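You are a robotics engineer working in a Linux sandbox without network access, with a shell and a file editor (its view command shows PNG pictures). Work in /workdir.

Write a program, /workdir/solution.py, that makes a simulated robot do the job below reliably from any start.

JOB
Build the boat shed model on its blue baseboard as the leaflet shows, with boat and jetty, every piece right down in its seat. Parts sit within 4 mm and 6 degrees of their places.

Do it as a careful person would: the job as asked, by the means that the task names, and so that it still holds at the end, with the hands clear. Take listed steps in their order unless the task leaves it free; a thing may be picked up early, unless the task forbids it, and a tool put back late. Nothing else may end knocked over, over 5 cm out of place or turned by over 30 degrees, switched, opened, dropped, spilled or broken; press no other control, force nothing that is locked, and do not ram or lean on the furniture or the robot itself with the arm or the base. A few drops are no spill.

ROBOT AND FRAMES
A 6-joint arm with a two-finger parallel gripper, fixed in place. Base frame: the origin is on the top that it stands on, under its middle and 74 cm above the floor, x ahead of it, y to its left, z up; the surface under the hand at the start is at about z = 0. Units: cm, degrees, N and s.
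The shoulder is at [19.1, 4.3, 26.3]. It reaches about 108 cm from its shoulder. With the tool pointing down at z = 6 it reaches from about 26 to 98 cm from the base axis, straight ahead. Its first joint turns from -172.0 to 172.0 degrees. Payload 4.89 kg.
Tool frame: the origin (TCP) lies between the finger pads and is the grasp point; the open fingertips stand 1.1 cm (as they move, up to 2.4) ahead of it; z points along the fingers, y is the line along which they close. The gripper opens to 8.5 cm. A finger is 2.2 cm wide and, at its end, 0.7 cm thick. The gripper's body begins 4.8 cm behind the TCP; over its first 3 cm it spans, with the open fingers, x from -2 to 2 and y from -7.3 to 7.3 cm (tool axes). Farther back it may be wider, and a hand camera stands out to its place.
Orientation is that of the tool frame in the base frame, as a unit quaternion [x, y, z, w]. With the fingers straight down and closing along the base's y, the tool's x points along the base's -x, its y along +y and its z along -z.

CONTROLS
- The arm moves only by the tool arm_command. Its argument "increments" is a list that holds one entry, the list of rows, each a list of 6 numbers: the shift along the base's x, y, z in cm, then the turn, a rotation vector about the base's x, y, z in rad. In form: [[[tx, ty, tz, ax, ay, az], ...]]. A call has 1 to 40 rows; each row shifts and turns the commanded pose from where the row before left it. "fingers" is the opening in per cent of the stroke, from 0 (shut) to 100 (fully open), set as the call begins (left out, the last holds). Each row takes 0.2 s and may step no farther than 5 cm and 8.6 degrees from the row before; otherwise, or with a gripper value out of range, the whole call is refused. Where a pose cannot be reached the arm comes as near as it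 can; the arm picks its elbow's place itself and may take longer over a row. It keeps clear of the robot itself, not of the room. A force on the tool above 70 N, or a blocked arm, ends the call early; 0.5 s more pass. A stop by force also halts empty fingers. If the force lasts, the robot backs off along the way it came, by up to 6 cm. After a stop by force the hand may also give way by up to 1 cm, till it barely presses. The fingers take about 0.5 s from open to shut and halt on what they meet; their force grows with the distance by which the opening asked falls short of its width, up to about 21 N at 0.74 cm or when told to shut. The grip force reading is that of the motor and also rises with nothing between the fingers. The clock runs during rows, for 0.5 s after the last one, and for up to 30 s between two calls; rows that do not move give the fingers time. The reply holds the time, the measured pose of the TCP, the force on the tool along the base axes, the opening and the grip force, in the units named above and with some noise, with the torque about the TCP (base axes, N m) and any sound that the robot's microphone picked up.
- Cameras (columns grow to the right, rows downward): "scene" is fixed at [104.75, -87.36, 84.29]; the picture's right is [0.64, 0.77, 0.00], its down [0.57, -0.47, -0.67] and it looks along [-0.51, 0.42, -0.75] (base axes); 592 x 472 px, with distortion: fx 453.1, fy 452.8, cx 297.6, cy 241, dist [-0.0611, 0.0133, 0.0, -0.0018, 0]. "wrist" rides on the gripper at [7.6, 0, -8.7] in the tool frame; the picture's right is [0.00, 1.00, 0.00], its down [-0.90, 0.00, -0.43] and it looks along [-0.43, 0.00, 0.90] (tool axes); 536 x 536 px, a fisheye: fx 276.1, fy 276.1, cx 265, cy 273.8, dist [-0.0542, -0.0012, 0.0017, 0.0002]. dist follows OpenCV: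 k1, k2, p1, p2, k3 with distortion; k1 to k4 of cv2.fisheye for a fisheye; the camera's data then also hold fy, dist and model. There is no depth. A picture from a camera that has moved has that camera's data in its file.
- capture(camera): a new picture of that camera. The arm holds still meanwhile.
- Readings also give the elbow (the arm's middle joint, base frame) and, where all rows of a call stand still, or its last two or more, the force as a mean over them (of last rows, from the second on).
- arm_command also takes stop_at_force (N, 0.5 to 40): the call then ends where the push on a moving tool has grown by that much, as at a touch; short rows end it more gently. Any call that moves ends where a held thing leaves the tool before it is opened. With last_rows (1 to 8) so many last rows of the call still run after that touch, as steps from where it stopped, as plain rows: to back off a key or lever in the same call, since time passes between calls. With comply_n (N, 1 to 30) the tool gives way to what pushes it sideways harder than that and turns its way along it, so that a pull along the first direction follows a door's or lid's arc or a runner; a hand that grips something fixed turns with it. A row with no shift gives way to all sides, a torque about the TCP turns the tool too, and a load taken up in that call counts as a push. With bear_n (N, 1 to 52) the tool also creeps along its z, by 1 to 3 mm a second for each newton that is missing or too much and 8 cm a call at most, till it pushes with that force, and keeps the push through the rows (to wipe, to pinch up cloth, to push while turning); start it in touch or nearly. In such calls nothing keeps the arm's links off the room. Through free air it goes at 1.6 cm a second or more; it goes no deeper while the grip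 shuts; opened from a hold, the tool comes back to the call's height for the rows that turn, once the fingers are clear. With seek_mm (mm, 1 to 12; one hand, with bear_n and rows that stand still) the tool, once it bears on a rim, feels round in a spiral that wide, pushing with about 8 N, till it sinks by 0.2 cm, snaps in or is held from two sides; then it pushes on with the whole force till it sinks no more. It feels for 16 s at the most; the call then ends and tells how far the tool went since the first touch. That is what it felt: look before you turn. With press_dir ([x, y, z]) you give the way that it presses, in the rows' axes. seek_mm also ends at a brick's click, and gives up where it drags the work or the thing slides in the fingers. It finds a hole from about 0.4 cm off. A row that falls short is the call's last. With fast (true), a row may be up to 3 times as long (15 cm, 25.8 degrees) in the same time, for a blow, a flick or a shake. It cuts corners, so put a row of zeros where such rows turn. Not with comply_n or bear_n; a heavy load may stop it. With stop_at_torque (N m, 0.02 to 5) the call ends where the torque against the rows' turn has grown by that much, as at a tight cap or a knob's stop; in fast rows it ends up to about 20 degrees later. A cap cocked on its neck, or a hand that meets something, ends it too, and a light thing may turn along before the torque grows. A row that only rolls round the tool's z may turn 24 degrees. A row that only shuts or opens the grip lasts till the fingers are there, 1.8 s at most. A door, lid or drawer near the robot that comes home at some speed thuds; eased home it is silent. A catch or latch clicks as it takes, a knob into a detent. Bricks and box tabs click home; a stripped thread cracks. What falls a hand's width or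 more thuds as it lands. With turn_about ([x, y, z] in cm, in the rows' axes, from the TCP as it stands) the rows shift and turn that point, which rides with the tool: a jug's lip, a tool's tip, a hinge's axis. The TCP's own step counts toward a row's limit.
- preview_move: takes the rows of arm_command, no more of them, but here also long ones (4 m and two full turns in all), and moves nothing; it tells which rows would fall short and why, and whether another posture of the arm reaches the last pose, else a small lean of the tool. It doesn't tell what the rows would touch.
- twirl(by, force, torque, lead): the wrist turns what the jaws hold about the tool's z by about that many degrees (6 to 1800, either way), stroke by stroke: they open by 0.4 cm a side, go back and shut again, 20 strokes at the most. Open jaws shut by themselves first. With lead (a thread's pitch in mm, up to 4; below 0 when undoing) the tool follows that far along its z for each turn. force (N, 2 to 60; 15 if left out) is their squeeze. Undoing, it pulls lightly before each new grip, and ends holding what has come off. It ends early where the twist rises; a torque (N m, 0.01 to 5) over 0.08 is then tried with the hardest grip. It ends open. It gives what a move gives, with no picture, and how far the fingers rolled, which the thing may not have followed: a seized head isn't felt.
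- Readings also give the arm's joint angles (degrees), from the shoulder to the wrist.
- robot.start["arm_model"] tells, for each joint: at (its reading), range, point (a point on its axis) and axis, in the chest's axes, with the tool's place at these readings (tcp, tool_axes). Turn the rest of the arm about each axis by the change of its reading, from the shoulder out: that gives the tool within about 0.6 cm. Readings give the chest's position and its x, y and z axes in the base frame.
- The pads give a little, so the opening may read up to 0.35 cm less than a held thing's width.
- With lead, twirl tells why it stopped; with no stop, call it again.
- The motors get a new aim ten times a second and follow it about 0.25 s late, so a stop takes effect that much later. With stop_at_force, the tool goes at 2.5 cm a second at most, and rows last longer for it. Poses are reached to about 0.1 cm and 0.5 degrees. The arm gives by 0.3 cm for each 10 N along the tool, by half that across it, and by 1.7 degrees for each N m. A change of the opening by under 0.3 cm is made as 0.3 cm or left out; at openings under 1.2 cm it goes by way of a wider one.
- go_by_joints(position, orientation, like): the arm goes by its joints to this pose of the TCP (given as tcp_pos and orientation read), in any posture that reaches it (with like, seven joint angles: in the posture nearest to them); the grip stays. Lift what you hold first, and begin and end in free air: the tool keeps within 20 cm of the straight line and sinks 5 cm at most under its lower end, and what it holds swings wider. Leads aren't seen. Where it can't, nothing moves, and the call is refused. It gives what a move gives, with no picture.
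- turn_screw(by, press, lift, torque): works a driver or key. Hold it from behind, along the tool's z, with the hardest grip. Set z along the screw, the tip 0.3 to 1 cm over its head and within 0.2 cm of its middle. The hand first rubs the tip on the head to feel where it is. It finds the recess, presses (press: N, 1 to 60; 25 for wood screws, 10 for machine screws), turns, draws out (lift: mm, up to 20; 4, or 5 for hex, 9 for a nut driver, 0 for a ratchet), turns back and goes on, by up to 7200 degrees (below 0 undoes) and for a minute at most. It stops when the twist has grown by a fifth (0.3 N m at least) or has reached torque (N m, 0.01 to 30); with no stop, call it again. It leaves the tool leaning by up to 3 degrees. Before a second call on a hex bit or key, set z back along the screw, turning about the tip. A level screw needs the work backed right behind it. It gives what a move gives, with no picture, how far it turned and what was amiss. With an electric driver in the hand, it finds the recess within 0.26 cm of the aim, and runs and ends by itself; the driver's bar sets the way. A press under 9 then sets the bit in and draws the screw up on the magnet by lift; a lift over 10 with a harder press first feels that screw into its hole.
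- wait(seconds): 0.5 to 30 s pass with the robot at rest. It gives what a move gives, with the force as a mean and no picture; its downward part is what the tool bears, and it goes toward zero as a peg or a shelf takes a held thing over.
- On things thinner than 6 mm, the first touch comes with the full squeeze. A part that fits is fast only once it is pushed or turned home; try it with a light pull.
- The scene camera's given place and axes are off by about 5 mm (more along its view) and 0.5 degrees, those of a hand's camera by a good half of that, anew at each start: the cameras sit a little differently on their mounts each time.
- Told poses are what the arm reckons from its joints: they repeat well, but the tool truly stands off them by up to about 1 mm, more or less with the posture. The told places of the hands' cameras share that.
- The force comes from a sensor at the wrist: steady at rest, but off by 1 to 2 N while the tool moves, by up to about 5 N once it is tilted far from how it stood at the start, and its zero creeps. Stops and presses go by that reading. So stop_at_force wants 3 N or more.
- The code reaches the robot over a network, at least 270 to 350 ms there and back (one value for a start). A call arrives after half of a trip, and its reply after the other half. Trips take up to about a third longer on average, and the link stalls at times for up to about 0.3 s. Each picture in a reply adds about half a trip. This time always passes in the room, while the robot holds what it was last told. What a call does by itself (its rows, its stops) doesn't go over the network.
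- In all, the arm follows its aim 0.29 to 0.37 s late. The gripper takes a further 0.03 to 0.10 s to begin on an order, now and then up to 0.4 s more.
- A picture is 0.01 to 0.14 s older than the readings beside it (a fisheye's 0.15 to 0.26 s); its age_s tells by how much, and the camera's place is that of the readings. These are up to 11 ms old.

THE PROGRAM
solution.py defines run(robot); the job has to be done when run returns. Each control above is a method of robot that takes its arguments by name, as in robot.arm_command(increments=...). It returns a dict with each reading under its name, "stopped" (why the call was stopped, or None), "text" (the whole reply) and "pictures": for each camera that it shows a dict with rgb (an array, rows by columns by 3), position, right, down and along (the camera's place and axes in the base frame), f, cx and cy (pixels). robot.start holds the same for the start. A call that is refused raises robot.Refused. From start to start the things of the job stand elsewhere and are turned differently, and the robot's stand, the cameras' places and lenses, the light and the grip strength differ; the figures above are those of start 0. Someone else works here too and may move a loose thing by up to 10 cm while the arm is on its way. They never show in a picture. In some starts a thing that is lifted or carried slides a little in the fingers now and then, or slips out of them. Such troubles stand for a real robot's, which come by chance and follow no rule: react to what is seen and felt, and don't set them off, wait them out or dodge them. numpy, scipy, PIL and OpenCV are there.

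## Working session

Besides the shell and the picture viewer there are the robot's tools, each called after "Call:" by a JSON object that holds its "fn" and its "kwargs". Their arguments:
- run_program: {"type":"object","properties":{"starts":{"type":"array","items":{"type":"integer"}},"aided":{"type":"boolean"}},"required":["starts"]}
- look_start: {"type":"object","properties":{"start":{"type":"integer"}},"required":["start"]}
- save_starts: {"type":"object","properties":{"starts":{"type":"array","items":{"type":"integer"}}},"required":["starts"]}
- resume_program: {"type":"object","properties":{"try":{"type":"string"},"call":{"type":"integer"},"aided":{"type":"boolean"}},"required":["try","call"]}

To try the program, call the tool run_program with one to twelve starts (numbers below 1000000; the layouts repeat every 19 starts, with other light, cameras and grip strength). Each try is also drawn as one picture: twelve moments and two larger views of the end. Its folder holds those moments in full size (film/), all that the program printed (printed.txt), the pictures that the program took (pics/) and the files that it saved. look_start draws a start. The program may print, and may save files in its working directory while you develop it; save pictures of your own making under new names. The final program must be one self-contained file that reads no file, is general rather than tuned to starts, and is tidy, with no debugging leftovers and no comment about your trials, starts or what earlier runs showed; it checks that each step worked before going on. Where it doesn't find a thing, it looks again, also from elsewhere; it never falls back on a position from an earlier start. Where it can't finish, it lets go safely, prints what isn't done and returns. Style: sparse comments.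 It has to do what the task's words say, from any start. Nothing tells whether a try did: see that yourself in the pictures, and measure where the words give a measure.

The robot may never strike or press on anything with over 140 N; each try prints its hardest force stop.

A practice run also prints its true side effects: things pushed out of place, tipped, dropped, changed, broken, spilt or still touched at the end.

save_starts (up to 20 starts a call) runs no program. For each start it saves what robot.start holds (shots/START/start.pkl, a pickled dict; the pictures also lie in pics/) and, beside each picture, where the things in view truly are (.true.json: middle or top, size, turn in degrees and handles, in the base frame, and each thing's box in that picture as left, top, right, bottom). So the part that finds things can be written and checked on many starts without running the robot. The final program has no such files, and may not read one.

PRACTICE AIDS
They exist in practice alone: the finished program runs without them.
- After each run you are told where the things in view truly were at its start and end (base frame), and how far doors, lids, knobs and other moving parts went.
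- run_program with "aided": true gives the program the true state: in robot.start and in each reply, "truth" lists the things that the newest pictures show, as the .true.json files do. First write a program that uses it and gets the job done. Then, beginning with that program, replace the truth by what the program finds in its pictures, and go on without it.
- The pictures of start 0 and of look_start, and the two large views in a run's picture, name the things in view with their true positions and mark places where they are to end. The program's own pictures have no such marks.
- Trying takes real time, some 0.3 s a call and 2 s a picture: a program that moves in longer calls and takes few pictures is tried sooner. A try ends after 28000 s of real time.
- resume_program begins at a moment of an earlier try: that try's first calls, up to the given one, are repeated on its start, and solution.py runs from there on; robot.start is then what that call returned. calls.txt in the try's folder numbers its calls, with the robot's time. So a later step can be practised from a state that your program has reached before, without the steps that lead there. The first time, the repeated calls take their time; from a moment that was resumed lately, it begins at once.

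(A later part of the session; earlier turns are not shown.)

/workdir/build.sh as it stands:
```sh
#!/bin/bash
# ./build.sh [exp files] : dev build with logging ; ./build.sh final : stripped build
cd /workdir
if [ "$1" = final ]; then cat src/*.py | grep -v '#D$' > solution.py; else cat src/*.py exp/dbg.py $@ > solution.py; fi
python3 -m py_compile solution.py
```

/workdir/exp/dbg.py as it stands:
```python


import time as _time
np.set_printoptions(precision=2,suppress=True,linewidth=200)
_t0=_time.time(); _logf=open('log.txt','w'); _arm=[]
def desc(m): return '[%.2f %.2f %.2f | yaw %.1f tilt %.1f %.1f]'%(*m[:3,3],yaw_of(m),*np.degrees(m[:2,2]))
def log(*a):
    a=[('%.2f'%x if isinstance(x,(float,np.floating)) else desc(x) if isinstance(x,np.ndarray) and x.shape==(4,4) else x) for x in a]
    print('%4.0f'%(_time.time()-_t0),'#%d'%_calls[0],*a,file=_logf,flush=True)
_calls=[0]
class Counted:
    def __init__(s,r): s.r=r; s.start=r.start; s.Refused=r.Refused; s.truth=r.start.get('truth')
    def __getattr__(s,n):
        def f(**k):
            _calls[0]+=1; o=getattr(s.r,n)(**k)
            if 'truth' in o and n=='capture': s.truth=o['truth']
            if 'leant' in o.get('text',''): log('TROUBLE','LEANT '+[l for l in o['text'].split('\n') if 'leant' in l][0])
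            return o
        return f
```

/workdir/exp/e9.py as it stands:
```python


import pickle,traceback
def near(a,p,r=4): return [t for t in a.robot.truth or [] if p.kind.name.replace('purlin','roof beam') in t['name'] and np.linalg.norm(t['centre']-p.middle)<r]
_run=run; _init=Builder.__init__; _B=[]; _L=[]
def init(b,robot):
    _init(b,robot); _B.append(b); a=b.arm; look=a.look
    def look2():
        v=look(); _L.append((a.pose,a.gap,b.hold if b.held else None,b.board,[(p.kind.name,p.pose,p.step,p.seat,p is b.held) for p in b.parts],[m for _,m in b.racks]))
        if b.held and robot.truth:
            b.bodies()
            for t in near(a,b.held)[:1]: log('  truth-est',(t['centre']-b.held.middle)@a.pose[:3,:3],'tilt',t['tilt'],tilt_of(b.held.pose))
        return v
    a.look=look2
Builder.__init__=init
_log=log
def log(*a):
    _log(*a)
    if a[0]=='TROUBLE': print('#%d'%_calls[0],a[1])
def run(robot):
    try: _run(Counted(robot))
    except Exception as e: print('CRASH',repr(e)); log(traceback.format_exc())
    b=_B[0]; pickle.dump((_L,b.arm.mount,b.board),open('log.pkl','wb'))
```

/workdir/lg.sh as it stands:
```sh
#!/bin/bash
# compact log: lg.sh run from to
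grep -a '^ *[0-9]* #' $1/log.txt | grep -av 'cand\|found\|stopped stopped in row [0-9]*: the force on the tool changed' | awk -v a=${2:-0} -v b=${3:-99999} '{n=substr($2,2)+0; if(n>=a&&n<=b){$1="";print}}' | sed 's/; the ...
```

Call:
{"fn": "resume_program", "kwargs": {"try": "032_start94", "call": 570, "aided": true}}

```text
start 94: the program ran to its end; ended at 1218 s after 15 calls; force stops 0; side effects: none; picture: runs/033_start94/film.png
truly, at the start (base frame, cm): boat shed baseboard middle [35.1, -50.8, 1.9], turned 127.0 degrees; model post middle [52.5, -75.0, 6.2], turned 135.0 degrees; model post middle [49.2, -71.7, 6.2], turned 135.0 degrees; model post middle [45.9, -68.4, 6.2], turned 135.0 degrees; model post middle [55.9, -71.6, 6.2], turned 135.0 degrees; model post middle [52.6, -68.3, 6.2], turned 135.0 degrees; model post middle [49.3, -65.0, 6.2], turned 135.0 degrees; model window wall middle [65.8, -55.2, 4.7], turned 135.0 degrees; model window wall middle [62.2, -58.7, 4.7], turned 135.0 degrees; model door wall middle [58.7, -62.2, 4.7], turned 135.0 degrees; model rowing boat middle [45.5, -88.0, 1.2], turned -174.0 degrees; model jetty middle [68.5, -74.6, 1.9], turned 177.0 degrees; model wall beam middle [54.7, -40.5, 0.6], turned 135.0 degrees; model wall beam middle [45.3, -38.1, 0.6], turned 127.0 degrees; model roof truss middle [19.4, -35.0, 3.8], turned 135.0 degrees; model roof truss middle [15.6, -31.1, 3.8], turned 135.0 degrees
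truly, at the end (base frame, cm): boat shed baseboard middle [35.1, -50.8, 1.9], turned 127.0 degrees; model post middle [31.8, -40.7, 6.8], turned 127.0 degrees; model post middle [43.9, -56.6, 6.8], turned 37.0 degrees; model post middle [28.3, -55.9, 6.8], turned 127.0 degrees; model post middle [37.8, -48.7, 6.8], turned -142.0 degrees; model post middle [34.4, -63.9, 6.8], turned 127.0 degrees; model window wall middle [25.3, -51.9, 6.0], turned 128.0 degrees; model window wall middle [31.3, -59.9, 6.0], turned 127.0 degrees; model door wall middle [39.2, -60.2, 6.0], turned 37.0 degrees; model rowing boat middle [31.0, -49.6, 4.2], turned 127.0 degrees; model jetty middle [37.1, -41.3, 2.9], turned -53.0 degrees; model wall beam middle [37.8, -48.6, 11.1], turned 127.0 degrees; model wall beam middle [28.3, -55.9, 11.1], turned 127.0 degrees; model roof truss middle [39.2, -60.2, 15.0], turned 127.0 degrees; model roof truss middle [33.1, -52.3, 15.0], turned 127.0 degrees; model roof truss middle [27.0, -44.3, 15.0], turned 127.0 degrees
[16, 17, 18]
```

```bash
cd /workdir && ./build.sh final && python3 chk.py; ./build.sh exp/e9.py; rm -rf src_bak7; cp -r src src_bak7
```

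```text
unused def run
1882 lines
[]
```

Call:
{"fn": "run_program", "kwargs": {"starts": [116,117,118,119,120,121,122,123,124,125,126,127], "aided": true}}

```text
start 116: the program ran to its end; ended at 407 s after 136 calls; force stops 0; side effects: none; picture: runs/034_start116/film.png
truly, at the start (base frame, cm): boat shed baseboard middle [32.6, -49.2, 1.9], turned 140.0 degrees; model post middle [52.6, -75.0, 6.2], turned 135.0 degrees; model post middle [49.2, -71.7, 6.2], turned 135.0 degrees; model post middle [45.9, -68.4, 6.2], turned 135.0 degrees; model post middle [56.0, -71.6, 6.2], turned 135.0 degrees; model post middle [52.6, -68.3, 6.2], turned 135.0 degrees; model post middle [49.3, -65.0, 6.2], turned 135.0 degrees; model window wall middle [65.8, -55.1, 4.7], turned 135.0 degrees; model window wall middle [62.2, -58.7, 4.7], turned 135.0 degrees; model door wall middle [58.7, -62.2, 4.7], turned 135.0 degrees; model rowing boat middle [59.2, -82.4, 1.2], turned -71.0 degrees; model jetty middle [71.4, -72.9, 1.9], turned -143.0 degrees; model wall beam middle [52.3, -35.7, 0.6], turned 132.0 degrees; model wall beam middle [43.6, -37.8, 0.6], turned 131.0 degrees; model roof truss middle [19.5, -35.0, 3.8], turned 135.0 degrees; model roof truss middle [15.6, -31.1, 3.8], turned 135.0 degrees
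truly, at the end (base frame, cm): boat shed baseboard middle [32.6, -49.2, 1.9], turned 140.0 degrees; model post middle [52.6, -75.0, 6.2], turned 135.0 degrees; model post middle [49.2, -71.7, 6.2], turned 135.0 degrees; model post middle [45.9, -68.4, 6.2], turned 135.0 degrees; model post middle [56.0, -71.6, 6.2], turned 135.0 degrees; model post middle [52.6, -68.3, 6.2], turned 135.0 degrees; model post middle [49.3, -65.0, 6.2], turned 135.0 degrees; model window wall middle [65.8, -55.1, 4.7], turned 135.0 degrees; model window wall middle [62.2, -58.7, 4.7], turned 135.0 degrees; model door wall middle [58.7, -62.2, 4.7], turned 135.0 degrees; model rowing boat middle [59.2, -82.4, 1.2], turned -71.0 degrees; model jetty middle [40.9, -83.2, 1.9], turned -92.0 degrees; model wall beam middle [52.3, -35.7, 0.6], turned 132.0 degrees; model wall beam middle [43.6, -37.8, 0.6], turned 131.0 degrees; model roof truss middle [19.5, -35.0, 3.8], turned 135.0 degrees; model roof truss middle [15.6, -31.1, 3.8], turned 135.0 degrees
#52 there is no firm place to set the jetty down
#58 there is no firm place to set the jetty down
#64 there is no firm place to set the jetty down
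#70 there is no firm place to set the jetty down
#76 there is no firm place to set the jetty down
#82 there is no firm place to set the jetty down
#88 there is no firm place to set the jetty down
#94 there is no firm place to set the jetty down
#100 there is no firm place to set the jetty down
#106 there is no firm place to set the jetty down
#112 there is no firm place to set the jetty down
#118 there is no firm place to set the jetty down
#124 there is no firm place to set the jetty down
Stopped: there is no firm place to set the jetty down.
Not in place: jetty (1), boat (1), door wall (1), window wall (2), post (6), beam (2), truss (3), purlin (3)

start 117: the program ran to its end; ended at 1190 s after 541 calls; force stops 0; side effects: none; picture: runs/034_start117/film.png
truly, at the start (base frame, cm): boat shed baseboard middle [31.8, -49.3, 1.9], turned 133.0 degrees; model post middle [52.6, -75.0, 6.2], turned 135.0 degrees; model post middle [49.2, -71.7, 6.2], turned 135.0 degrees; model post middle [45.9, -68.4, 6.2], turned 135.0 degrees; model post middle [56.0, -71.6, 6.2], turned 135.0 degrees; model post middle [52.6, -68.3, 6.2], turned 135.0 degrees; model post middle [49.3, -65.0, 6.2], turned 135.0 degrees; model window wall middle [65.8, -55.1, 4.7], turned 135.0 degrees; model window wall middle [62.2, -58.7, 4.7], turned 135.0 degrees; model door wall middle [58.7, -62.2, 4.7], turned 135.0 degrees; model rowing boat middle [60.8, -81.5, 1.2], turned -171.0 degrees; model jetty middle [79.0, -71.5, 1.9], turned 0.0 degrees; model wall beam middle [44.5, -41.9, 0.6], turned 130.0 degrees; model wall beam middle [47.9, -37.0, 0.6], turned 136.0 degrees; model roof truss middle [19.5, -35.0, 3.8], turned 135.0 degrees; model roof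 truss middle [15.6, -31.1, 3.8], turned 135.0 degrees
truly, at the end (base frame, cm): boat shed baseboard middle [31.8, -49.3, 1.9], turned 133.0 degrees; model post middle [27.5, -39.6, 6.8], turned 133.0 degrees; model post middle [41.2, -54.2, 6.8], turned 43.0 degrees; model post middle [25.6, -55.1, 6.8], turned 133.0 degrees; model post middle [34.4, -46.9, 6.8], turned 133.0 degrees; model post middle [18.7, -47.8, 6.8], turned 133.0 degrees; model post middle [32.4, -62.4, 6.8], turned 133.0 degrees; model window wall middle [22.2, -51.5, 6.0], turned 133.0 degrees; model window wall middle [29.0, -58.8, 6.0], turned 133.0 degrees; model door wall middle [36.8, -58.3, 6.0], turned 43.0 degrees; model rowing boat middle [27.7, -48.5, 4.2], turned 133.0 degrees; model jetty middle [32.9, -39.7, 2.9], turned -47.0 degrees; model wall beam middle [25.6, -55.1, 11.1], turned 133.0 degrees; model wall beam middle [34.3, -46.9, 11.1], turned 133.0 degrees; model roof truss middle [36.9, -58.3, 15.0], turned 133.0 degrees; model roof truss middle [30.0, -51.0, 15.0], turned 133.0 degrees
The boat shed is built.

start 118: the program ran to its end; ended at 1218 s after 579 calls; force stops 0; side effects: none; picture: runs/034_start118/film.png
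truly, at the start (base frame, cm): boat shed baseboard middle [35.3, -51.2, 1.9], turned 131.0 degrees; model post middle [52.6, -75.0, 6.2], turned 135.0 degrees; model post middle [49.2, -71.7, 6.2], turned 135.0 degrees; model post middle [45.9, -68.4, 6.2], turned 135.0 degrees; model post middle [56.0, -71.6, 6.2], turned 135.0 degrees; model post middle [52.6, -68.3, 6.2], turned 135.0 degrees; model post middle [49.3, -65.0, 6.2], turned 135.0 degrees; model window wall middle [65.8, -55.1, 4.7], turned 135.0 degrees; model window wall middle [62.2, -58.7, 4.7], turned 135.0 degrees; model door wall middle [58.7, -62.2, 4.7], turned 135.0 degrees; model rowing boat middle [63.3, -79.8, 1.2], turned 19.0 degrees; model jetty middle [80.6, -68.7, 1.9], turned -42.0 degrees; model wall beam middle [51.1, -34.1, 0.6], turned 133.0 degrees; model wall beam middle [47.2, -37.0, 0.6], turned 137.0 degrees; model roof truss middle [19.5, -35.0, 3.8], turned 135.0 degrees; model roof truss middle [15.6, -31.1, 3.8], turned 135.0 degrees
truly, at the end (base frame, cm): boat shed baseboard middle [35.3, -51.2, 1.9], turned 131.0 degrees; model post middle [31.3, -41.4, 6.8], turned 131.0 degrees; model post middle [44.5, -56.4, 6.8], turned 41.0 degrees; model post middle [28.9, -56.8, 6.8], turned 131.0 degrees; model post middle [37.9, -48.9, 6.8], turned -139.0 degrees; model post middle [22.3, -49.3, 6.8], turned 131.0 degrees; model window wall middle [25.6, -53.1, 6.0], turned 131.0 degrees; model window wall middle [32.2, -60.6, 6.0], turned 131.0 degrees; model door wall middle [40.0, -60.4, 6.0], turned 41.0 degrees; model rowing boat middle [31.2, -50.3, 4.2], turned 131.0 degrees; model jetty middle [36.8, -41.7, 2.9], turned -49.0 degrees; model wall beam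 middle [37.9, -49.0, 11.1], turned 131.0 degrees; model wall beam middle [28.9, -56.8, 11.1], turned 131.0 degrees; model roof truss middle [40.0, -60.4, 15.0], turned 131.0 degrees; model roof truss middle [33.4, -52.9, 15.0], turned 131.0 degrees; model roof truss middle [26.8, -45.4, 15.0], turned 131.0 degrees
#479 the purlin is not where it was
The boat shed is built.

start 119: the program ran to its end; ended at 1275 s after 585 calls; force stops 0; side effects: none; picture: runs/034_start119/film.png
truly, at the start (base frame, cm): boat shed baseboard middle [32.2, -48.2, 1.9], turned 132.0 degrees; model post middle [52.6, -75.0, 6.2], turned 135.0 degrees; model post middle [49.2, -71.7, 6.2], turned 135.0 degrees; model post middle [45.9, -68.4, 6.2], turned 135.0 degrees; model post middle [56.0, -71.6, 6.2], turned 135.0 degrees; model post middle [52.6, -68.3, 6.2], turned 135.0 degrees; model post middle [49.3, -65.0, 6.2], turned 135.0 degrees; model window wall middle [65.8, -55.1, 4.7], turned 135.0 degrees; model window wall middle [62.2, -58.7, 4.7], turned 135.0 degrees; model door wall middle [58.7, -62.2, 4.7], turned 135.0 degrees; model rowing boat middle [60.6, -87.6, 1.2], turned -148.0 degrees; model jetty middle [77.3, -65.2, 1.9], turned 59.0 degrees; model wall beam middle [56.5, -41.1, 0.6], turned 136.0 degrees; model wall beam middle [49.7, -41.3, 0.6], turned 129.0 degrees; model roof truss middle [19.5, -35.0, 3.8], turned 135.0 degrees; model roof truss middle [15.6, -31.1, 3.8], turned 135.0 degrees
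truly, at the end (base frame, cm): boat shed baseboard middle [32.2, -48.2, 1.9], turned 132.0 degrees; model post middle [28.0, -38.4, 6.8], turned 132.0 degrees; model post middle [41.5, -53.2, 6.8], turned 42.0 degrees; model post middle [25.9, -53.9, 6.8], turned 132.0 degrees; model post middle [34.8, -45.8, 6.8], turned -138.0 degrees; model post middle [19.1, -46.5, 6.8], turned 132.0 degrees; model post middle [32.6, -61.3, 6.8], turned 132.0 degrees; model window wall middle [22.6, -50.2, 6.0], turned 133.0 degrees; model window wall middle [29.3, -57.6, 6.0], turned 132.0 degrees; model door wall middle [37.1, -57.2, 6.0], turned 42.0 degrees; model rowing boat middle [28.0, -47.3, 4.2], turned 132.0 degrees; model jetty middle [33.4, -38.6, 2.9], turned 132.0 degrees; model wall beam middle [34.8, -45.8, 11.1], turned 132.0 degrees; model wall beam middle [25.9, -53.9, 11.1], turned 132.0 degrees; model roof truss middle [37.1, -57.3, 15.0], turned 132.0 degrees; model roof truss middle [30.3, -49.9, 15.0], turned 132.0 degrees
#101 the boat had to be pushed nearer
The boat shed is built.

start 120: the program ran to its end; ended at 400 s after 130 calls; force stops 0; side effects: none; picture: runs/034_start120/film.png
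truly, at the start (base frame, cm): boat shed baseboard middle [38.0, -50.8, 1.9], turned 131.0 degrees; model post middle [52.6, -75.0, 6.2], turned 135.0 degrees; model post middle [49.2, -71.7, 6.2], turned 135.0 degrees; model post middle [45.9, -68.4, 6.2], turned 135.0 degrees; model post middle [56.0, -71.6, 6.2], turned 135.0 degrees; model post middle [52.6, -68.3, 6.2], turned 135.0 degrees; model post middle [49.3, -65.0, 6.2], turned 135.0 degrees; model window wall middle [65.8, -55.1, 4.7], turned 135.0 degrees; model window wall middle [62.2, -58.7, 4.7], turned 135.0 degrees; model door wall middle [58.7, -62.2, 4.7], turned 135.0 degrees; model rowing boat middle [49.9, -84.6, 1.2], turned -29.0 degrees; model jetty middle [70.4, -71.6, 1.9], turned -131.0 degrees; model wall beam middle [48.8, -38.4, 0.6], turned 129.0 degrees; model wall beam middle [46.7, -24.6, 0.6], turned 136.0 degrees; model roof truss middle [19.5, -35.0, 3.8], turned 135.0 degrees; model roof truss middle [15.6, -31.1, 3.8], turned 135.0 degrees
truly, at the end (base frame, cm): boat shed baseboard middle [38.0, -50.8, 1.9], turned 131.0 degrees; model post middle [52.6, -75.0, 6.2], turned 135.0 degrees; model post middle [49.2, -71.7, 6.2], turned 135.0 degrees; model post middle [45.9, -68.4, 6.2], turned 135.0 degrees; model post middle [56.0, -71.6, 6.2], turned 135.0 degrees; model post middle [52.6, -68.3, 6.2], turned 135.0 degrees; model post middle [49.3, -65.0, 6.2], turned 135.0 degrees; model window wall middle [65.8, -55.1, 4.7], turned 135.0 degrees; model window wall middle [62.2, -58.7, 4.7], turned 135.0 degrees; model door wall middle [58.7, -62.2, 4.7], turned 135.0 degrees; model rowing boat middle [49.9, -84.6, 1.2], turned -29.0 degrees; model jetty middle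 [26.1, -85.4, 1.9], turned -150.0 degrees; model wall beam middle [48.8, -38.4, 0.6], turned 129.0 degrees; model wall beam middle [46.7, -24.6, 0.6], turned 136.0 degrees; model roof truss middle [19.5, -35.0, 3.8], turned 135.0 degrees; model roof truss middle [15.6, -31.1, 3.8], turned 135.0 degrees
#52 there is no firm place to set the jetty down
#58 there is no firm place to set the jetty down
#64 there is no firm place to set the jetty down
#70 there is no firm place to set the jetty down
#76 there is no firm place to set the jetty down
#82 there is no firm place to set the jetty down
#88 there is no firm place to set the jetty down
#94 there is no firm place to set the jetty down
#100 there is no firm place to set the jetty down
#106 there is no firm place to set the jetty down
#112 there is no firm place to set the jetty down
#118 there is no firm place to set the jetty down
#124 there is no firm place to set the jetty down
Stopped: there is no firm place to set the jetty down.
#127 LEANT the forearm leant on something, up to 4 N
Not in place: jetty (1), boat (1), door wall (1), window wall (2), post (6), beam (2), truss (3), purlin (3)

start 121: the program ran to its end; ended at 1331 s after 600 calls; force stops 0; side effects: none; picture: runs/034_start121/film.png
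truly, at the start (base frame, cm): boat shed baseboard middle [34.1, -50.4, 1.9], turned 140.0 degrees; model post middle [52.6, -75.0, 6.2], turned 135.0 degrees; model post middle [49.2, -71.7, 6.2], turned 135.0 degrees; model post middle [45.9, -68.4, 6.2], turned 135.0 degrees; model post middle [56.0, -71.6, 6.2], turned 135.0 degrees; model post middle [52.6, -68.3, 6.2], turned 135.0 degrees; model post middle [49.3, -65.0, 6.2], turned 135.0 degrees; model window wall middle [65.8, -55.1, 4.7], turned 135.0 degrees; model window wall middle [62.2, -58.7, 4.7], turned 135.0 degrees; model door wall middle [58.7, -62.2, 4.7], turned 135.0 degrees; model rowing boat middle [61.0, -88.6, 1.2], turned -120.0 degrees; model jetty middle [79.3, -74.4, 1.9], turned 111.0 degrees; model wall beam middle [65.5, -45.6, 0.6], turned -36.0 degrees; model wall beam middle [44.1, -36.5, 0.6], turned -36.0 degrees; model roof truss middle [19.5, -35.0, 3.8], turned 135.0 degrees; model roof truss middle [15.6, -31.1, 3.8], turned 135.0 degrees
truly, at the end (base frame, cm): boat shed baseboard middle [34.1, -50.4, 1.9], turned 140.0 degrees; model post middle [28.7, -41.3, 6.8], turned 140.0 degrees; model post middle [44.1, -54.1, 6.8], turned 50.0 degrees; model post middle [28.7, -56.9, 6.8], turned 140.0 degrees; model post middle [36.3, -47.7, 6.8], turned -130.0 degrees; model post middle [21.0, -50.5, 6.8], turned 140.0 degrees; model post middle [36.3, -63.3, 6.8], turned 140.0 degrees; model window wall middle [24.8, -53.7, 6.0], turned 140.0 degrees; model window wall middle [32.5, -60.1, 6.0], turned 140.0 degrees; model door wall middle [40.2, -58.7, 6.0], turned 50.0 degrees; model rowing boat middle [29.9, -50.1, 4.2], turned 140.0 degrees; model jetty middle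 [34.1, -40.7, 2.9], turned 140.0 degrees; model wall beam middle [36.3, -47.7, 11.1], turned -40.0 degrees; model wall beam middle [28.7, -56.9, 11.1], turned -40.0 degrees; model roof truss middle [40.1, -58.7, 15.0], turned 140.0 degrees; model roof truss middle [32.5, -52.3, 15.0], turned 140.0 degrees
#102 the boat had to be pushed nearer
The boat shed is built.

start 122: the program ran to its end; ended at 1293 s after 572 calls; force stops 0; side effects: none; picture: runs/034_start122/film.png
truly, at the start (base frame, cm): boat shed baseboard middle [34.6, -49.6, 1.9], turned 130.0 degrees; model post middle [52.5, -75.0, 6.2], turned 135.0 degrees; model post middle [49.2, -71.7, 6.2], turned 135.0 degrees; model post middle [45.9, -68.4, 6.2], turned 135.0 degrees; model post middle [55.9, -71.6, 6.2], turned 135.0 degrees; model post middle [52.6, -68.3, 6.2], turned 135.0 degrees; model post middle [49.3, -65.0, 6.2], turned 135.0 degrees; model window wall middle [65.8, -55.2, 4.7], turned 135.0 degrees; model window wall middle [62.2, -58.7, 4.7], turned 135.0 degrees; model door wall middle [58.7, -62.2, 4.7], turned 135.0 degrees; model rowing boat middle [35.1, -83.6, 1.2], turned -114.0 degrees; model jetty middle [72.6, -67.7, 1.9], turned -180.0 degrees; model wall beam middle [49.0, -30.2, 0.6], turned 133.0 degrees; model wall beam middle [45.9, -36.9, 0.6], turned 140.0 degrees; model roof truss middle [19.4, -35.0, 3.8], turned 135.0 degrees; model roof truss middle [15.6, -31.1, 3.8], turned 135.0 degrees
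truly, at the end (base frame, cm): boat shed baseboard middle [34.6, -49.6, 1.9], turned 130.0 degrees; model post middle [30.8, -39.7, 6.8], turned 131.0 degrees; model post middle [43.8, -54.9, 6.8], turned 40.0 degrees; model post middle [28.1, -55.1, 6.8], turned 130.0 degrees; model post middle [37.3, -47.3, 6.8], turned -140.0 degrees; model post middle [21.6, -47.5, 6.8], turned -50.0 degrees; model window wall middle [24.9, -51.3, 6.0], turned 130.0 degrees; model window wall middle [31.4, -58.9, 6.0], turned 130.0 degrees; model door wall middle [39.2, -58.9, 6.0], turned 40.0 degrees; model rowing boat middle [30.5, -48.7, 4.2], turned 131.0 degrees; model jetty middle [36.2, -40.1, 2.9], turned 130.0 degrees; model wall beam middle [37.3, -47.3, 11.1], turned 131.0 degrees; model wall beam middle [28.1, -55.1, 11.1], turned 130.0 degrees; model roof truss middle [39.2, -58.9, 15.0], turned 130.0 degrees; model roof truss middle [32.7, -51.2, 15.0], turned 130.0 degrees; model roof truss middle [26.2, -43.6, 15.0], turned 130.0 degrees
#497 the purlin could not be reached without touching something
#521 the purlin could not be reached without touching something
The boat shed is built.

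start 123: the program ran to its end; ended at 1539 s after 684 calls; force stops 0; side effects: none; picture: runs/034_start123/film.png
truly, at the start (base frame, cm): boat shed baseboard middle [34.9, -49.8, 1.9], turned 143.0 degrees; model post middle [52.6, -75.0, 6.2], turned 135.0 degrees; model post middle [49.2, -71.7, 6.2], turned 135.0 degrees; model post middle [45.9, -68.4, 6.2], turned 135.0 degrees; model post middle [56.0, -71.6, 6.2], turned 135.0 degrees; model post middle [52.6, -68.3, 6.2], turned 135.0 degrees; model post middle [49.3, -65.0, 6.2], turned 135.0 degrees; model window wall middle [65.8, -55.1, 4.7], turned 135.0 degrees; model window wall middle [62.2, -58.7, 4.7], turned 135.0 degrees; model door wall middle [58.7, -62.2, 4.7], turned 135.0 degrees; model rowing boat middle [70.8, -82.7, 1.2], turned -43.0 degrees; model jetty middle [75.6, -70.7, 1.9], turned 33.0 degrees; model wall beam middle [55.8, -39.0, 0.6], turned 138.0 degrees; model wall beam middle [45.1, -36.5, 0.6], turned 134.0 degrees; model roof truss middle [19.5, -35.0, 3.8], turned 135.0 degrees; model roof truss middle [15.6, -31.1, 3.8], turned 135.0 degrees
truly, at the end (base frame, cm): boat shed baseboard middle [34.9, -49.8, 1.9], turned 143.0 degrees; model post middle [29.0, -40.9, 6.8], turned 143.0 degrees; model post middle [45.0, -53.0, 6.8], turned 53.0 degrees; model post middle [29.8, -56.6, 6.8], turned 143.0 degrees; model post middle [37.0, -47.0, 6.8], turned 143.0 degrees; model post middle [21.8, -50.5, 6.8], turned -37.0 degrees; model post middle [37.8, -62.6, 6.8], turned 143.0 degrees; model window wall middle [25.8, -53.6, 6.0], turned 143.0 degrees; model window wall middle [33.8, -59.6, 6.0], turned 143.0 degrees; model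 door wall middle [41.4, -57.8, 6.0], turned 53.0 degrees; model rowing boat middle [30.7, -49.7, 4.2], turned 143.0 degrees; model jetty middle [34.4, -40.1, 2.9], turned -37.0 degrees; model wall beam middle [29.8, -56.6, 11.1], turned 143.0 degrees; model wall beam middle [37.0, -47.0, 11.1], turned 143.0 degrees; model roof truss middle [41.4, -57.7, 15.0], turned 143.0 degrees; model roof truss middle [33.4, -51.7, 15.0], turned 143.0 degrees
#304 the beam is not where it was
#375 the beam slipped out of the fingers
#614 the purlin slipped out of the fingers
The boat shed is built.

start 124: the program ran to its end; ended at 1188 s after 553 calls; force stops 0; side effects: none; picture: runs/034_start124/film.png
truly, at the start (base frame, cm): boat shed baseboard middle [35.1, -48.4, 1.9], turned 133.0 degrees; model post middle [52.5, -75.0, 6.2], turned 135.0 degrees; model post middle [49.2, -71.7, 6.2], turned 135.0 degrees; model post middle [45.9, -68.4, 6.2], turned 135.0 degrees; model post middle [55.9, -71.6, 6.2], turned 135.0 degrees; model post middle [52.6, -68.3, 6.2], turned 135.0 degrees; model post middle [49.3, -65.0, 6.2], turned 135.0 degrees; model window wall middle [65.8, -55.2, 4.7], turned 135.0 degrees; model window wall middle [62.2, -58.7, 4.7], turned 135.0 degrees; model door wall middle [58.7, -62.2, 4.7], turned 135.0 degrees; model rowing boat middle [61.2, -84.2, 1.2], turned -170.0 degrees; model jetty middle [71.7, -69.7, 1.9], turned 136.0 degrees; model wall beam middle [54.6, -37.6, 0.6], turned 128.0 degrees; model wall beam middle [48.9, -41.5, 0.6], turned 128.0 degrees; model roof truss middle [19.4, -35.0, 3.8], turned 135.0 degrees; model roof truss middle [15.6, -31.1, 3.8], turned 135.0 degrees
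truly, at the end (base frame, cm): boat shed baseboard middle [35.1, -48.4, 1.9], turned 133.0 degrees; model post middle [30.8, -38.8, 6.8], turned 133.0 degrees; model post middle [44.6, -53.3, 6.8], turned 43.0 degrees; model post middle [29.0, -54.3, 6.8], turned 133.0 degrees; model post middle [37.7, -46.0, 6.8], turned -137.0 degrees; model post middle [22.1, -47.0, 6.8], turned 133.0 degrees; model post middle [35.8, -61.5, 6.8], turned 133.0 degrees; model window wall middle [25.5, -50.6, 6.0], turned 133.0 degrees; model window wall middle [32.4, -57.9, 6.0], turned 133.0 degrees; model door wall middle [40.2, -57.4, 6.0], turned 43.0 degrees; model rowing boat middle [31.0, -47.7, 4.2], turned 133.0 degrees; model jetty middle [36.3, -38.8, 2.9], turned 133.0 degrees; model wall beam middle [37.7, -46.1, 11.1], turned 133.0 degrees; model wall beam middle [28.9, -54.2, 11.1], turned 133.0 degrees; model roof truss middle [40.2, -57.5, 15.0], turned 133.0 degrees; model roof truss middle [33.3, -50.2, 15.0], turned 133.0 degrees
The boat shed is built.

start 125: the program ran to its end; ended at 1443 s after 631 calls; force stops 0; side effects: none; picture: runs/034_start125/film.png
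truly, at the start (base frame, cm): boat shed baseboard middle [32.5, -48.9, 1.9], turned 139.0 degrees; model post middle [52.5, -75.0, 6.2], turned 135.0 degrees; model post middle [49.2, -71.7, 6.2], turned 135.0 degrees; model post middle [45.9, -68.4, 6.2], turned 135.0 degrees; model post middle [55.9, -71.6, 6.2], turned 135.0 degrees; model post middle [52.6, -68.3, 6.2], turned 135.0 degrees; model post middle [49.3, -65.0, 6.2], turned 135.0 degrees; model window wall middle [65.8, -55.2, 4.7], turned 135.0 degrees; model window wall middle [62.2, -58.7, 4.7], turned 135.0 degrees; model door wall middle [58.7, -62.2, 4.7], turned 135.0 degrees; model rowing boat middle [65.5, -84.5, 1.2], turned -62.0 degrees; model jetty middle [75.8, -74.6, 1.9], turned 72.0 degrees; model wall beam middle [50.6, -31.5, 0.6], turned 134.0 degrees; model wall beam middle [45.3, -40.6, 0.6], turned 134.0 degrees; model roof truss middle [19.4, -35.0, 3.8], turned 135.0 degrees; model roof truss middle [15.6, -31.1, 3.8], turned 135.0 degrees
truly, at the end (base frame, cm): boat shed baseboard middle [32.5, -48.9, 1.9], turned 139.0 degrees; model post middle [27.2, -39.7, 6.8], turned 139.0 degrees; model post middle [42.4, -52.8, 6.8], turned 49.0 degrees; model post middle [26.9, -55.4, 6.8], turned 139.0 degrees; model post middle [34.8, -46.3, 6.8], turned 139.0 degrees; model post middle [19.4, -48.8, 6.8], turned -41.0 degrees; model post middle [34.5, -61.9, 6.8], turned 139.0 degrees; model window wall middle [23.2, -52.1, 6.0], turned 139.0 degrees; model window wall middle [30.7, -58.7, 6.0], turned 139.0 degrees; model door wall middle [38.5, -57.3, 6.0], turned 49.0 degrees; model rowing boat middle [28.3, -48.6, 4.2], turned 139.0 degrees; model jetty middle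 [32.6, -39.2, 2.9], turned 139.0 degrees; model wall beam middle [46.1, -35.7, 0.6], turned 135.0 degrees; model wall beam middle [26.9, -55.3, 11.1], turned 139.0 degrees; model roof truss middle [19.4, -35.0, 3.8], turned 135.0 degrees; model roof truss middle [15.6, -31.1, 3.8], turned 135.0 degrees
#362 the beam slipped out of the fingers
#387 the post is not down in its seat
#417 the post lies where the hand cannot take it
#447 the post lies where the hand cannot take it
#463 the post lies where the hand cannot take it
#479 the post lies where the hand cannot take it
#508 the post lies where the hand cannot take it
#525 the post lies where the hand cannot take it
#542 the post lies where the hand cannot take it
#571 the post lies where the hand cannot take it
#588 the post lies where the hand cannot take it
#604 the post lies where the hand cannot take it
Stopped: the work does not get on.
Not in place: post (1), beam (1), truss (3), purlin (3)

start 126: the program ran to its end; ended at 1953 s after 860 calls; force stops 0; side effects: none; picture: runs/034_start126/film.png
truly, at the start (base frame, cm): boat shed baseboard middle [37.0, -51.2, 1.9], turned 124.0 degrees; model post middle [52.6, -75.0, 6.2], turned 135.0 degrees; model post middle [49.2, -71.7, 6.2], turned 135.0 degrees; model post middle [45.9, -68.4, 6.2], turned 135.0 degrees; model post middle [56.0, -71.6, 6.2], turned 135.0 degrees; model post middle [52.6, -68.3, 6.2], turned 135.0 degrees; model post middle [49.3, -65.0, 6.2], turned 135.0 degrees; model window wall middle [65.8, -55.1, 4.7], turned 135.0 degrees; model window wall middle [62.2, -58.7, 4.7], turned 135.0 degrees; model door wall middle [58.7, -62.2, 4.7], turned 135.0 degrees; model rowing boat middle [65.6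, -76.8, 1.2], turned -142.0 degrees; model jetty middle [80.4, -75.3, 1.9], turned -104.0 degrees; model wall beam middle [52.5, -34.7, 0.6], turned 135.0 degrees; model wall beam middle [46.7, -34.7, 0.6], turned 138.0 degrees; model roof truss middle [19.5, -35.0, 3.8], turned 135.0 degrees; model roof truss middle [15.6, -31.1, 3.8], turned 135.0 degrees
truly, at the end (base frame, cm): boat shed baseboard middle [37.0, -51.2, 1.9], turned 124.0 degrees; model post middle [34.3, -40.9, 6.8], turned 124.0 degrees; model post middle [45.5, -57.6, 6.8], turned 34.0 degrees; model post middle [29.9, -55.9, 6.8], turned 124.0 degrees; model post middle [39.9, -49.2, 6.8], turned -146.0 degrees; model post middle [24.4, -47.6, 6.8], turned 124.0 degrees; model window wall middle [27.2, -51.8, 6.0], turned 124.0 degrees; model window wall middle [32.7, -60.1, 6.0], turned 124.0 degrees; model door wall middle [40.5, -60.9, 6.0], turned 34.0 degrees; model rowing boat middle [33.0, -49.7, 4.2], turned 124.0 degrees; model jetty middle [39.7, -41.9, 2.9], turned -56.0 degrees; model wall beam middle [29.9, -56.0, 11.1], turned -56.0 degrees; model wall beam middle [39.9, -49.3, 11.1], turned 124.0 degrees; model roof truss middle [40.5, -60.9, 15.0], turned 124.0 degrees; model roof truss middle [34.9, -52.6, 15.0], turned 124.0 degrees; model roof truss middle [29.3, -44.3, 15.0], turned 124.0 degrees
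#334 the beam slipped out of the fingers
#435 the beam slipped out of the fingers
#717 the purlin would not go into its seat
The boat shed is built.

start 127: the program ran to its end; ended at 1767 s after 814 calls; force stops 0; side effects: none; picture: runs/034_start127/film.png
truly, at the start (base frame, cm): boat shed baseboard middle [38.8, -50.7, 1.9], turned 132.0 degrees; model post middle [52.5, -75.0, 6.2], turned 135.0 degrees; model post middle [49.2, -71.7, 6.2], turned 135.0 degrees; model post middle [45.9, -68.4, 6.2], turned 135.0 degrees; model post middle [55.9, -71.6, 6.2], turned 135.0 degrees; model post middle [52.6, -68.3, 6.2], turned 135.0 degrees; model post middle [49.3, -65.0, 6.2], turned 135.0 degrees; model window wall middle [65.8, -55.2, 4.7], turned 135.0 degrees; model window wall middle [62.2, -58.7, 4.7], turned 135.0 degrees; model door wall middle [58.7, -62.2, 4.7], turned 135.0 degrees; model rowing boat middle [67.4, -83.2, 1.2], turned 55.0 degrees; model jetty middle [74.4, -69.1, 1.9], turned 124.0 degrees; model wall beam middle [51.0, -34.0, 0.6], turned 129.0 degrees; model wall beam middle [47.1, -37.8, 0.6], turned 135.0 degrees; model roof truss middle [19.4, -35.0, 3.8], turned 135.0 degrees; model roof truss middle [15.6, -31.1, 3.8], turned 135.0 degrees
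truly, at the end (base frame, cm): boat shed baseboard middle [38.8, -50.7, 1.9], turned 132.0 degrees; model post middle [34.8, -40.9, 6.8], turned 132.0 degrees; model post middle [32.5, -56.4, 6.8], turned 132.0 degrees; model post middle [41.4, -48.4, 6.8], turned 132.0 degrees; model post middle [25.8, -48.9, 6.8], turned 132.0 degrees; model window wall middle [29.1, -52.6, 6.0], turned 131.0 degrees; model window wall middle [35.8, -60.1, 6.0], turned 132.0 degrees; model door wall middle [43.6, -59.8, 6.0], turned 41.0 degrees; model rowing boat middle [34.7, -49.8, 4.2], turned 132.0 degrees; model jetty middle [40.3, -41.1, 2.9], turned 132.0 degrees; model wall beam middle [41.5, -48.4, 11.1], turned 131.0 degrees; model wall beam middle [32.5, -56.4, 11.1], turned 132.0 degrees; model roof truss middle [43.6, -59.9, 15.0], turned 132.0 degrees; model roof truss middle [37.0, -52.4, 15.0], turned 132.0 degrees; model roof truss middle [30.3, -44.9, 15.0], turned 132.0 degrees; model roof beam middle [40.4, -49.3, 15.2], turned -48.0 degrees
#87 the boat had to be pushed nearer
#463 the purlin slipped out of the fingers
#643 the purlin would not go into its seat
#669 the purlin is not where it was
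The boat shed is built.
```

```bash
cd /workdir; ./lg.sh runs/034_start116 39 58 150 | grep -v places; echo; ./lg.sh runs/034_start120 39 52 150 | grep -v places; echo;  ./lg.sh runs/034_start125 355 417 150 | grep -v "places\|truth"
```

```text
 #39 plan jetty ((0, 0, 3.4), 0, 0, -15, 0) 5.40 False
 #42 refit jetty [-0.10 -0.01 -0.10 | yaw -0.1 tilt 0.0 0.1] 0.92 332 [0.87 0.92 0.98 0.91 0.92 0.79]
 #45 gripped 3.32 [ 0.5 0.7 -0.7] [0.02 -0.02 -0.05 | yaw 0.4 tilt -0.1 -0.2]
 #47 truth-est [ 0.06 -0.4 -0.03] tilt 0 15.11
 #47 measured [-0.06 0. 0.03 3.88 -2.56 -0.16] 0.72 181
 #47 measured [ 0.02 -0.09 -0.09 14.02 -0.38 0.03] 0.80 246
 #50 truth-est [0.03 0.02 0.04] tilt 1 0.12
 #50 measured [ 0.01 0.06 -0.01 0.19 -0.09 0.04] 0.80 244
 #50 measured [-0.18 -0.03 0.53 0.96 -4.19 -0.55] 0.75 245
 #50 measured [-0.52 -0.4 3.01 0.39 -3.34 -0.29] 0.85 220
 #52 staged [-0.01 0.02 -1.19 | yaw -0.3 tilt -0.1 0.0] [23.06 -67.71 -0.10 | yaw 90.0 tilt 0.0 0.0] None [0.1 0.1 0.2]
 #52 TROUBLE there is no firm place to set the jetty down
 #56 truth-est [ 0.65 0.5 -2.95] tilt 4 0.12
 #56 measured [ 0.02 0. 0.04 0.29 -0.22 0.09] 0.84 219
 #56 measured [-0.11 -0.2 1.41 0.21 0.5 0.27] 0.81 199
 #56 measured [-0.09 -0.43 2.9 -0.21 0.53 0.22] 0.80 209
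 #58 staged [-0.01 -0.05 -1.20 | yaw -0.5 tilt 0.1 -0.2] [19.56 -72.71 -0.10 | yaw 90.0 tilt 0.0 0.0] None [-0.4 0.4 0.3]
 #58 TROUBLE there is no firm place to set the jetty down

 #39 plan jetty ((0, 0, 3.4), 0, 0, -10, 0) 5.40 False
 #42 refit jetty [-0.10 -0.02 -0.05 | yaw -0.1 tilt 0.0 0.0] 0.98 261 [0.94 1. 0.99 1. 0.94 1. ]
 #45 gripped 3.29 [ 1.4 -1.6 1. ] [-0.01 -0.01 -0.01 | yaw 0.1 tilt 0.0 -0.2]
 #47 truth-est [ 0.1 -0.26 0.04] tilt 0 9.76
 #47 measured [-0.01 -0.04 -0.02 8.12 -0.08 -0.03] 0.85 181
 #47 measured [-0.05 -0.05 -0.02 9.22 0.1 -0. ] 0.86 233
 #50 truth-est [0.16 0.03 0.06] tilt 1 0.20
 #50 measured [ 0.11 0.02 -0.02 0.43 0.01 0.03] 0.83 234
 #50 measured [ 0.05 0.02 0.03 0.04 -0.06 0.03] 0.84 232
 #50 measured [-0.43 -0.47 3.19 0.31 -3.21 -0.38] 0.85 216
 #52 staged [0.04 -0.01 -1.19 | yaw -0.1 tilt -0.2 -0.1] [21.48 -63.28 -0.10 | yaw 90.0 tilt 0.0 0.0] None [-0.3 0.2 0.7]
 #52 TROUBLE there is no firm place to set the jetty down

 #356 refit beam [-0.01 -0.02 0.03 | yaw 0.0 tilt 0.0 0.0] 1.00 238 [1. 1. 1. 1. 1. 1.]
 #359 gripped 1.80 [0.1 0.4 0.6] [0.02 -0.04 -0.01 | yaw 0.1 tilt 0.2 -0.2]
 #360 insert 12 0.00
 #362 aim reset 4.73 2.72
 #362 stopped stopped in row 9: the held thing left the tool
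 #362 TROUBLE the beam slipped out of the fingers
 #387 board [-0.02 -0.01 -0.02 | yaw -0.0 tilt -0.0 -0.1] 0.88 314 [0.69 0.98 0.83]
 #387 board [0.02 0.01 -0.02 | yaw 0.0 tilt 0.1 0.1] 0.89 289 [0.99 0.83 0.94]
 #387 board [-0.01 0.00 0.01 | yaw -0.1 tilt -0.0 -0.0] 0.96 304 [0.92 1. 0.96]
 #387 board [-0.00 -0.02 -0.03 | yaw 0.0 tilt 0.1 -0.0] 0.98 316 [0.94 1. 0.99]
 #387 sits beam [0.06 0.05 0.04 | yaw 0.1 tilt 0.1 -0.6] 0.82 1091 0.10
 #387 sits post [0.03 0.05 0.07 | yaw -0.7 tilt -0.2 -0.1] 0.78 896 0.10
 #387 sits post [0.02 0.01 0.08 | yaw -0.2 tilt -0.1 0.2] 0.87 936 0.09
 #387 sits post [0.03 -0.01 0.05 | yaw -0.1 tilt -0.1 -0.0] 0.82 486 0.06
 #387 sits post [-0.02 -0.04 -0.00 | yaw 0.0 tilt 0.3 0.0] 0.85 345 0.04
 #387 sits post [0.01 0.02 0.00 | yaw -0.1 tilt 0.0 0.4] 0.91 424 0.02
 #387 sits post [-0.03 0.05 -0.64 | yaw -0.5 tilt 0.1 0.0] 0.81 317 0.65
 #387 TROUBLE the post is not down in its seat
 #413 board [-0.03 -0.02 0.04 | yaw 0.1 tilt -0.1 -0.0] 0.90 308 [0.76 0.99 0.85]
 #413 board [0.04 0.03 -0.04 | yaw -0.0 tilt 0.1 0.1] 0.91 250 [0.95 0.89 0.96]
 #413 board [-0.00 -0.01 0.01 | yaw -0.0 tilt -0.0 0.0] 0.96 304 [0.91 1. 0.94]
 #413 board [0.01 0.03 0.00 | yaw -0.0 tilt 0.0 -0.1] 0.98 314 [0.96 1. 0.99]
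 #413 sits beam [0.04 -0.01 0.04 | yaw 0.2 tilt -0.0 -0.2] 0.78 1106 0.07
 #413 sits post [-0.01 0.01 0.06 | yaw -0.1 tilt 0.1 -0.1] 0.77 890 0.07
 #413 sits post [-0.02 -0.02 0.07 | yaw 0.1 tilt 0.1 0.1] 0.86 924 0.07
 #413 sits post [0.07 -0.05 0.03 | yaw -0.1 tilt -0.2 0.1] 0.80 493 0.09
 #413 sits post [-0.00 0.00 0.00 | yaw 0.1 tilt 0.3 -0.1] 0.89 341 0.01
 #413 sits post [-0.06 -0.03 -0.00 | yaw -0.0 tilt 0.4 0.5] 0.82 429 0.07
 #413 sits door wall [0.04 -0.04 0.01 | yaw 0.2 tilt -0.0 -0.2] 0.76 1281 0.07
 #413 sits boat [0.00 -0.08 0.06 | yaw 0.0 tilt 0.1 0.4] 0.89 1355 0.10
 #413 sits jetty [-0.00 0.04 0.04 | yaw -0.1 tilt 0.1 -1.4] 0.79 1011 0.07
 #417 refit post [0.05 0.04 0.01 | yaw 0.1 tilt -0.0 0.1] 0.99 122 [0.99 1. 0.98 0.99 0.98 0.99]
 #417 TROUBLE the post lies where the hand cannot take it
```

```bash
cd /workdir && ./lg.sh runs/034_start122 491 498 170 | grep -v "places\|truth";./lg.sh runs/034_start122 514 545 170 | grep -v "places\|truth\|hold\|board\|left"| head -12; echo; ./lg.sh runs/034_start126 590 720 130 | grep -v "places\|truth\|board\|hold" | awk '!/left/ || (++n%5==0)' | head -34; ./lg.sh runs/034_start120 124 131 150
```

```text
 #491 refit purlin [0.04 -0.06 -0.03 | yaw -0.1 tilt 0.0 -0.0] 0.93 211 [0.85 0.95 1. 0.96 1. 0.89]
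 #491 notches up 0.70
 #494 refit purlin [-0.01 0.02 -0.01 | yaw 0.0 tilt -0.0 -0.0] 0.91 189 [1. 0.84 0.94 0.84 0.85 0.68]
 #494 notches up 0.58
 #496 aim reset 0.41 0.26
 #496 stopped fell short [ 0.3 -0.2 0.9]
 #497 TROUBLE the purlin could not be reached without touching something
 #515 refit purlin [-0.07 0.06 -0.01 | yaw 0.0 tilt -0.0 0.0] 0.93 211 [1. 0.88 1. 0.88 1. 0.78]
 #515 notches up 0.72
 #518 refit purlin [0.02 -0.02 -0.01 | yaw -0.0 tilt 0.0 0.0] 0.91 189 [1. 0.83 0.92 0.83 0.79 0.66]
 #518 notches up 0.58
 #520 aim reset 0.62 0.30
 #520 stopped fell short [0.1 0.2 1. ]
 #521 TROUBLE the purlin could not be reached without touching something
 #536 plan purlin ((2.6, 0, 0.35), 0, 0, 0.0, 0.0) 3.40 True
 #539 refit purlin [-0.07 0.05 -0.02 | yaw -0.0 tilt -0.0 -0.0] 0.94 211 [1. 0.91 1. 0.92 1. 0.82]
 #539 notches up 0.59
 #542 refit purlin [0.00 -0.02 -0.01 | yaw -0.0 tilt 0.0 0.0] 0.89 189 [0.8 0.87 0.79 0.87 0.7 0.71]
 #542 notches up 0.95

 #595 notches [0. 0.01 0.02] [-0.07 -0.04 0.01]
 #599 left [-0.1 -0.1 0.17 -0.1 -0.18 0.31] [-1.6 0.2 0.2]
 #599 NOT IN
 #604 notches [-0.03 -0.06 0.02] [ 0.01 -0.07 0.02]
 #608 left [-0.06 -0.15 0.15 -0.06 -0.14 0.3 ] [-1.6 0.3 -0.3]
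 #608 NOT IN
 #613 notches [-0.04 -0.08 0.02] [-0.04 -0.09 0.02]
 #618 left [-0.08 -0.26 0.15 -0.08 -0.25 0.28] [-1.4 0.1 -0.5]
 #618 NOT IN
 #623 notches [-0.04 -0.06 0.02] [-0.03 -0.1 0.02]
 #634 left [-0.14 -0.09 0.15 -0.14 -0.17 0.24] [-1.3 0.7 -0.1]
 #634 NOT IN
 #639 notches [-0.04 -0.06 0.02] [-0.03 -0.09 0.02]
 #644 left [-0.27 -0.12 0.2 -0.27 -0.22 0.31] [-1.2 1.1 -0.7]
 #644 NOT IN
 #649 notches [-0.07 -0.08 0.01] [-0.06 -0.08 0.02]
 #654 left [ 0.02 -0.13 0.14 0.02 -0.17 0.27] [-1.6 0.1 -0.5]
 #654 NOT IN
 #659 notches [-0.03 -0.18 0.02] [ 0.01 -0.16 0.02]
 #664 left [-0.08 -0.41 1.62 -0.08 -0.48 1.74] [-2. -0.4 -0.2]
 #664 NOT IN
 #669 notches [-0.04 -0.09 0.02] [ 0. -0.1 0.02]
 #676 left [-0.1 -0.01 0.63 -0.1 -0.07 0.75] [-1.2 0.4 -0.3]
 #676 NOT IN
 #681 notches [-0.05 -0.08 0.02] [-0.02 -0.1 0.02]
 #685 left [-0.2 -0.23 0.14 -0.2 -0.3 0.28] [-2.1 0.6 0.7]
 #685 NOT IN
 #690 notches [-0.09 -0.07 0.02] [-0.06 -0.11 0.01]
 #694 left [-0.06 -0.11 0.15 -0.06 -0.15 0.26] [-1.3 0.5 -0.7]
 #694 NOT IN
 #699 notches [-0.05 -0.08 0.02] [-0.01 -0.1 0.02]
 #704 left [ 0.04 -0.31 0.2 0.04 -0.33 0.3 ] [-1.7 -0.3 -0.1]
 #704 NOT IN
 #709 notches [-0.03 -0.07 0.02] [ 0. -0.08 0.02]
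 #124 staged [0.06 -0.14 -1.18 | yaw -0.1 tilt -0.1 0.3] [24.98 -86.28 -0.10 | yaw 30.0 tilt 0.0 0.0] None [ 0.4 -1.2 1.1]
 #124 TROUBLE there is no firm place to set the jetty down
 #125 places []
 #127 TROUBLE LEANT the forearm leant on something, up to 4 N
```

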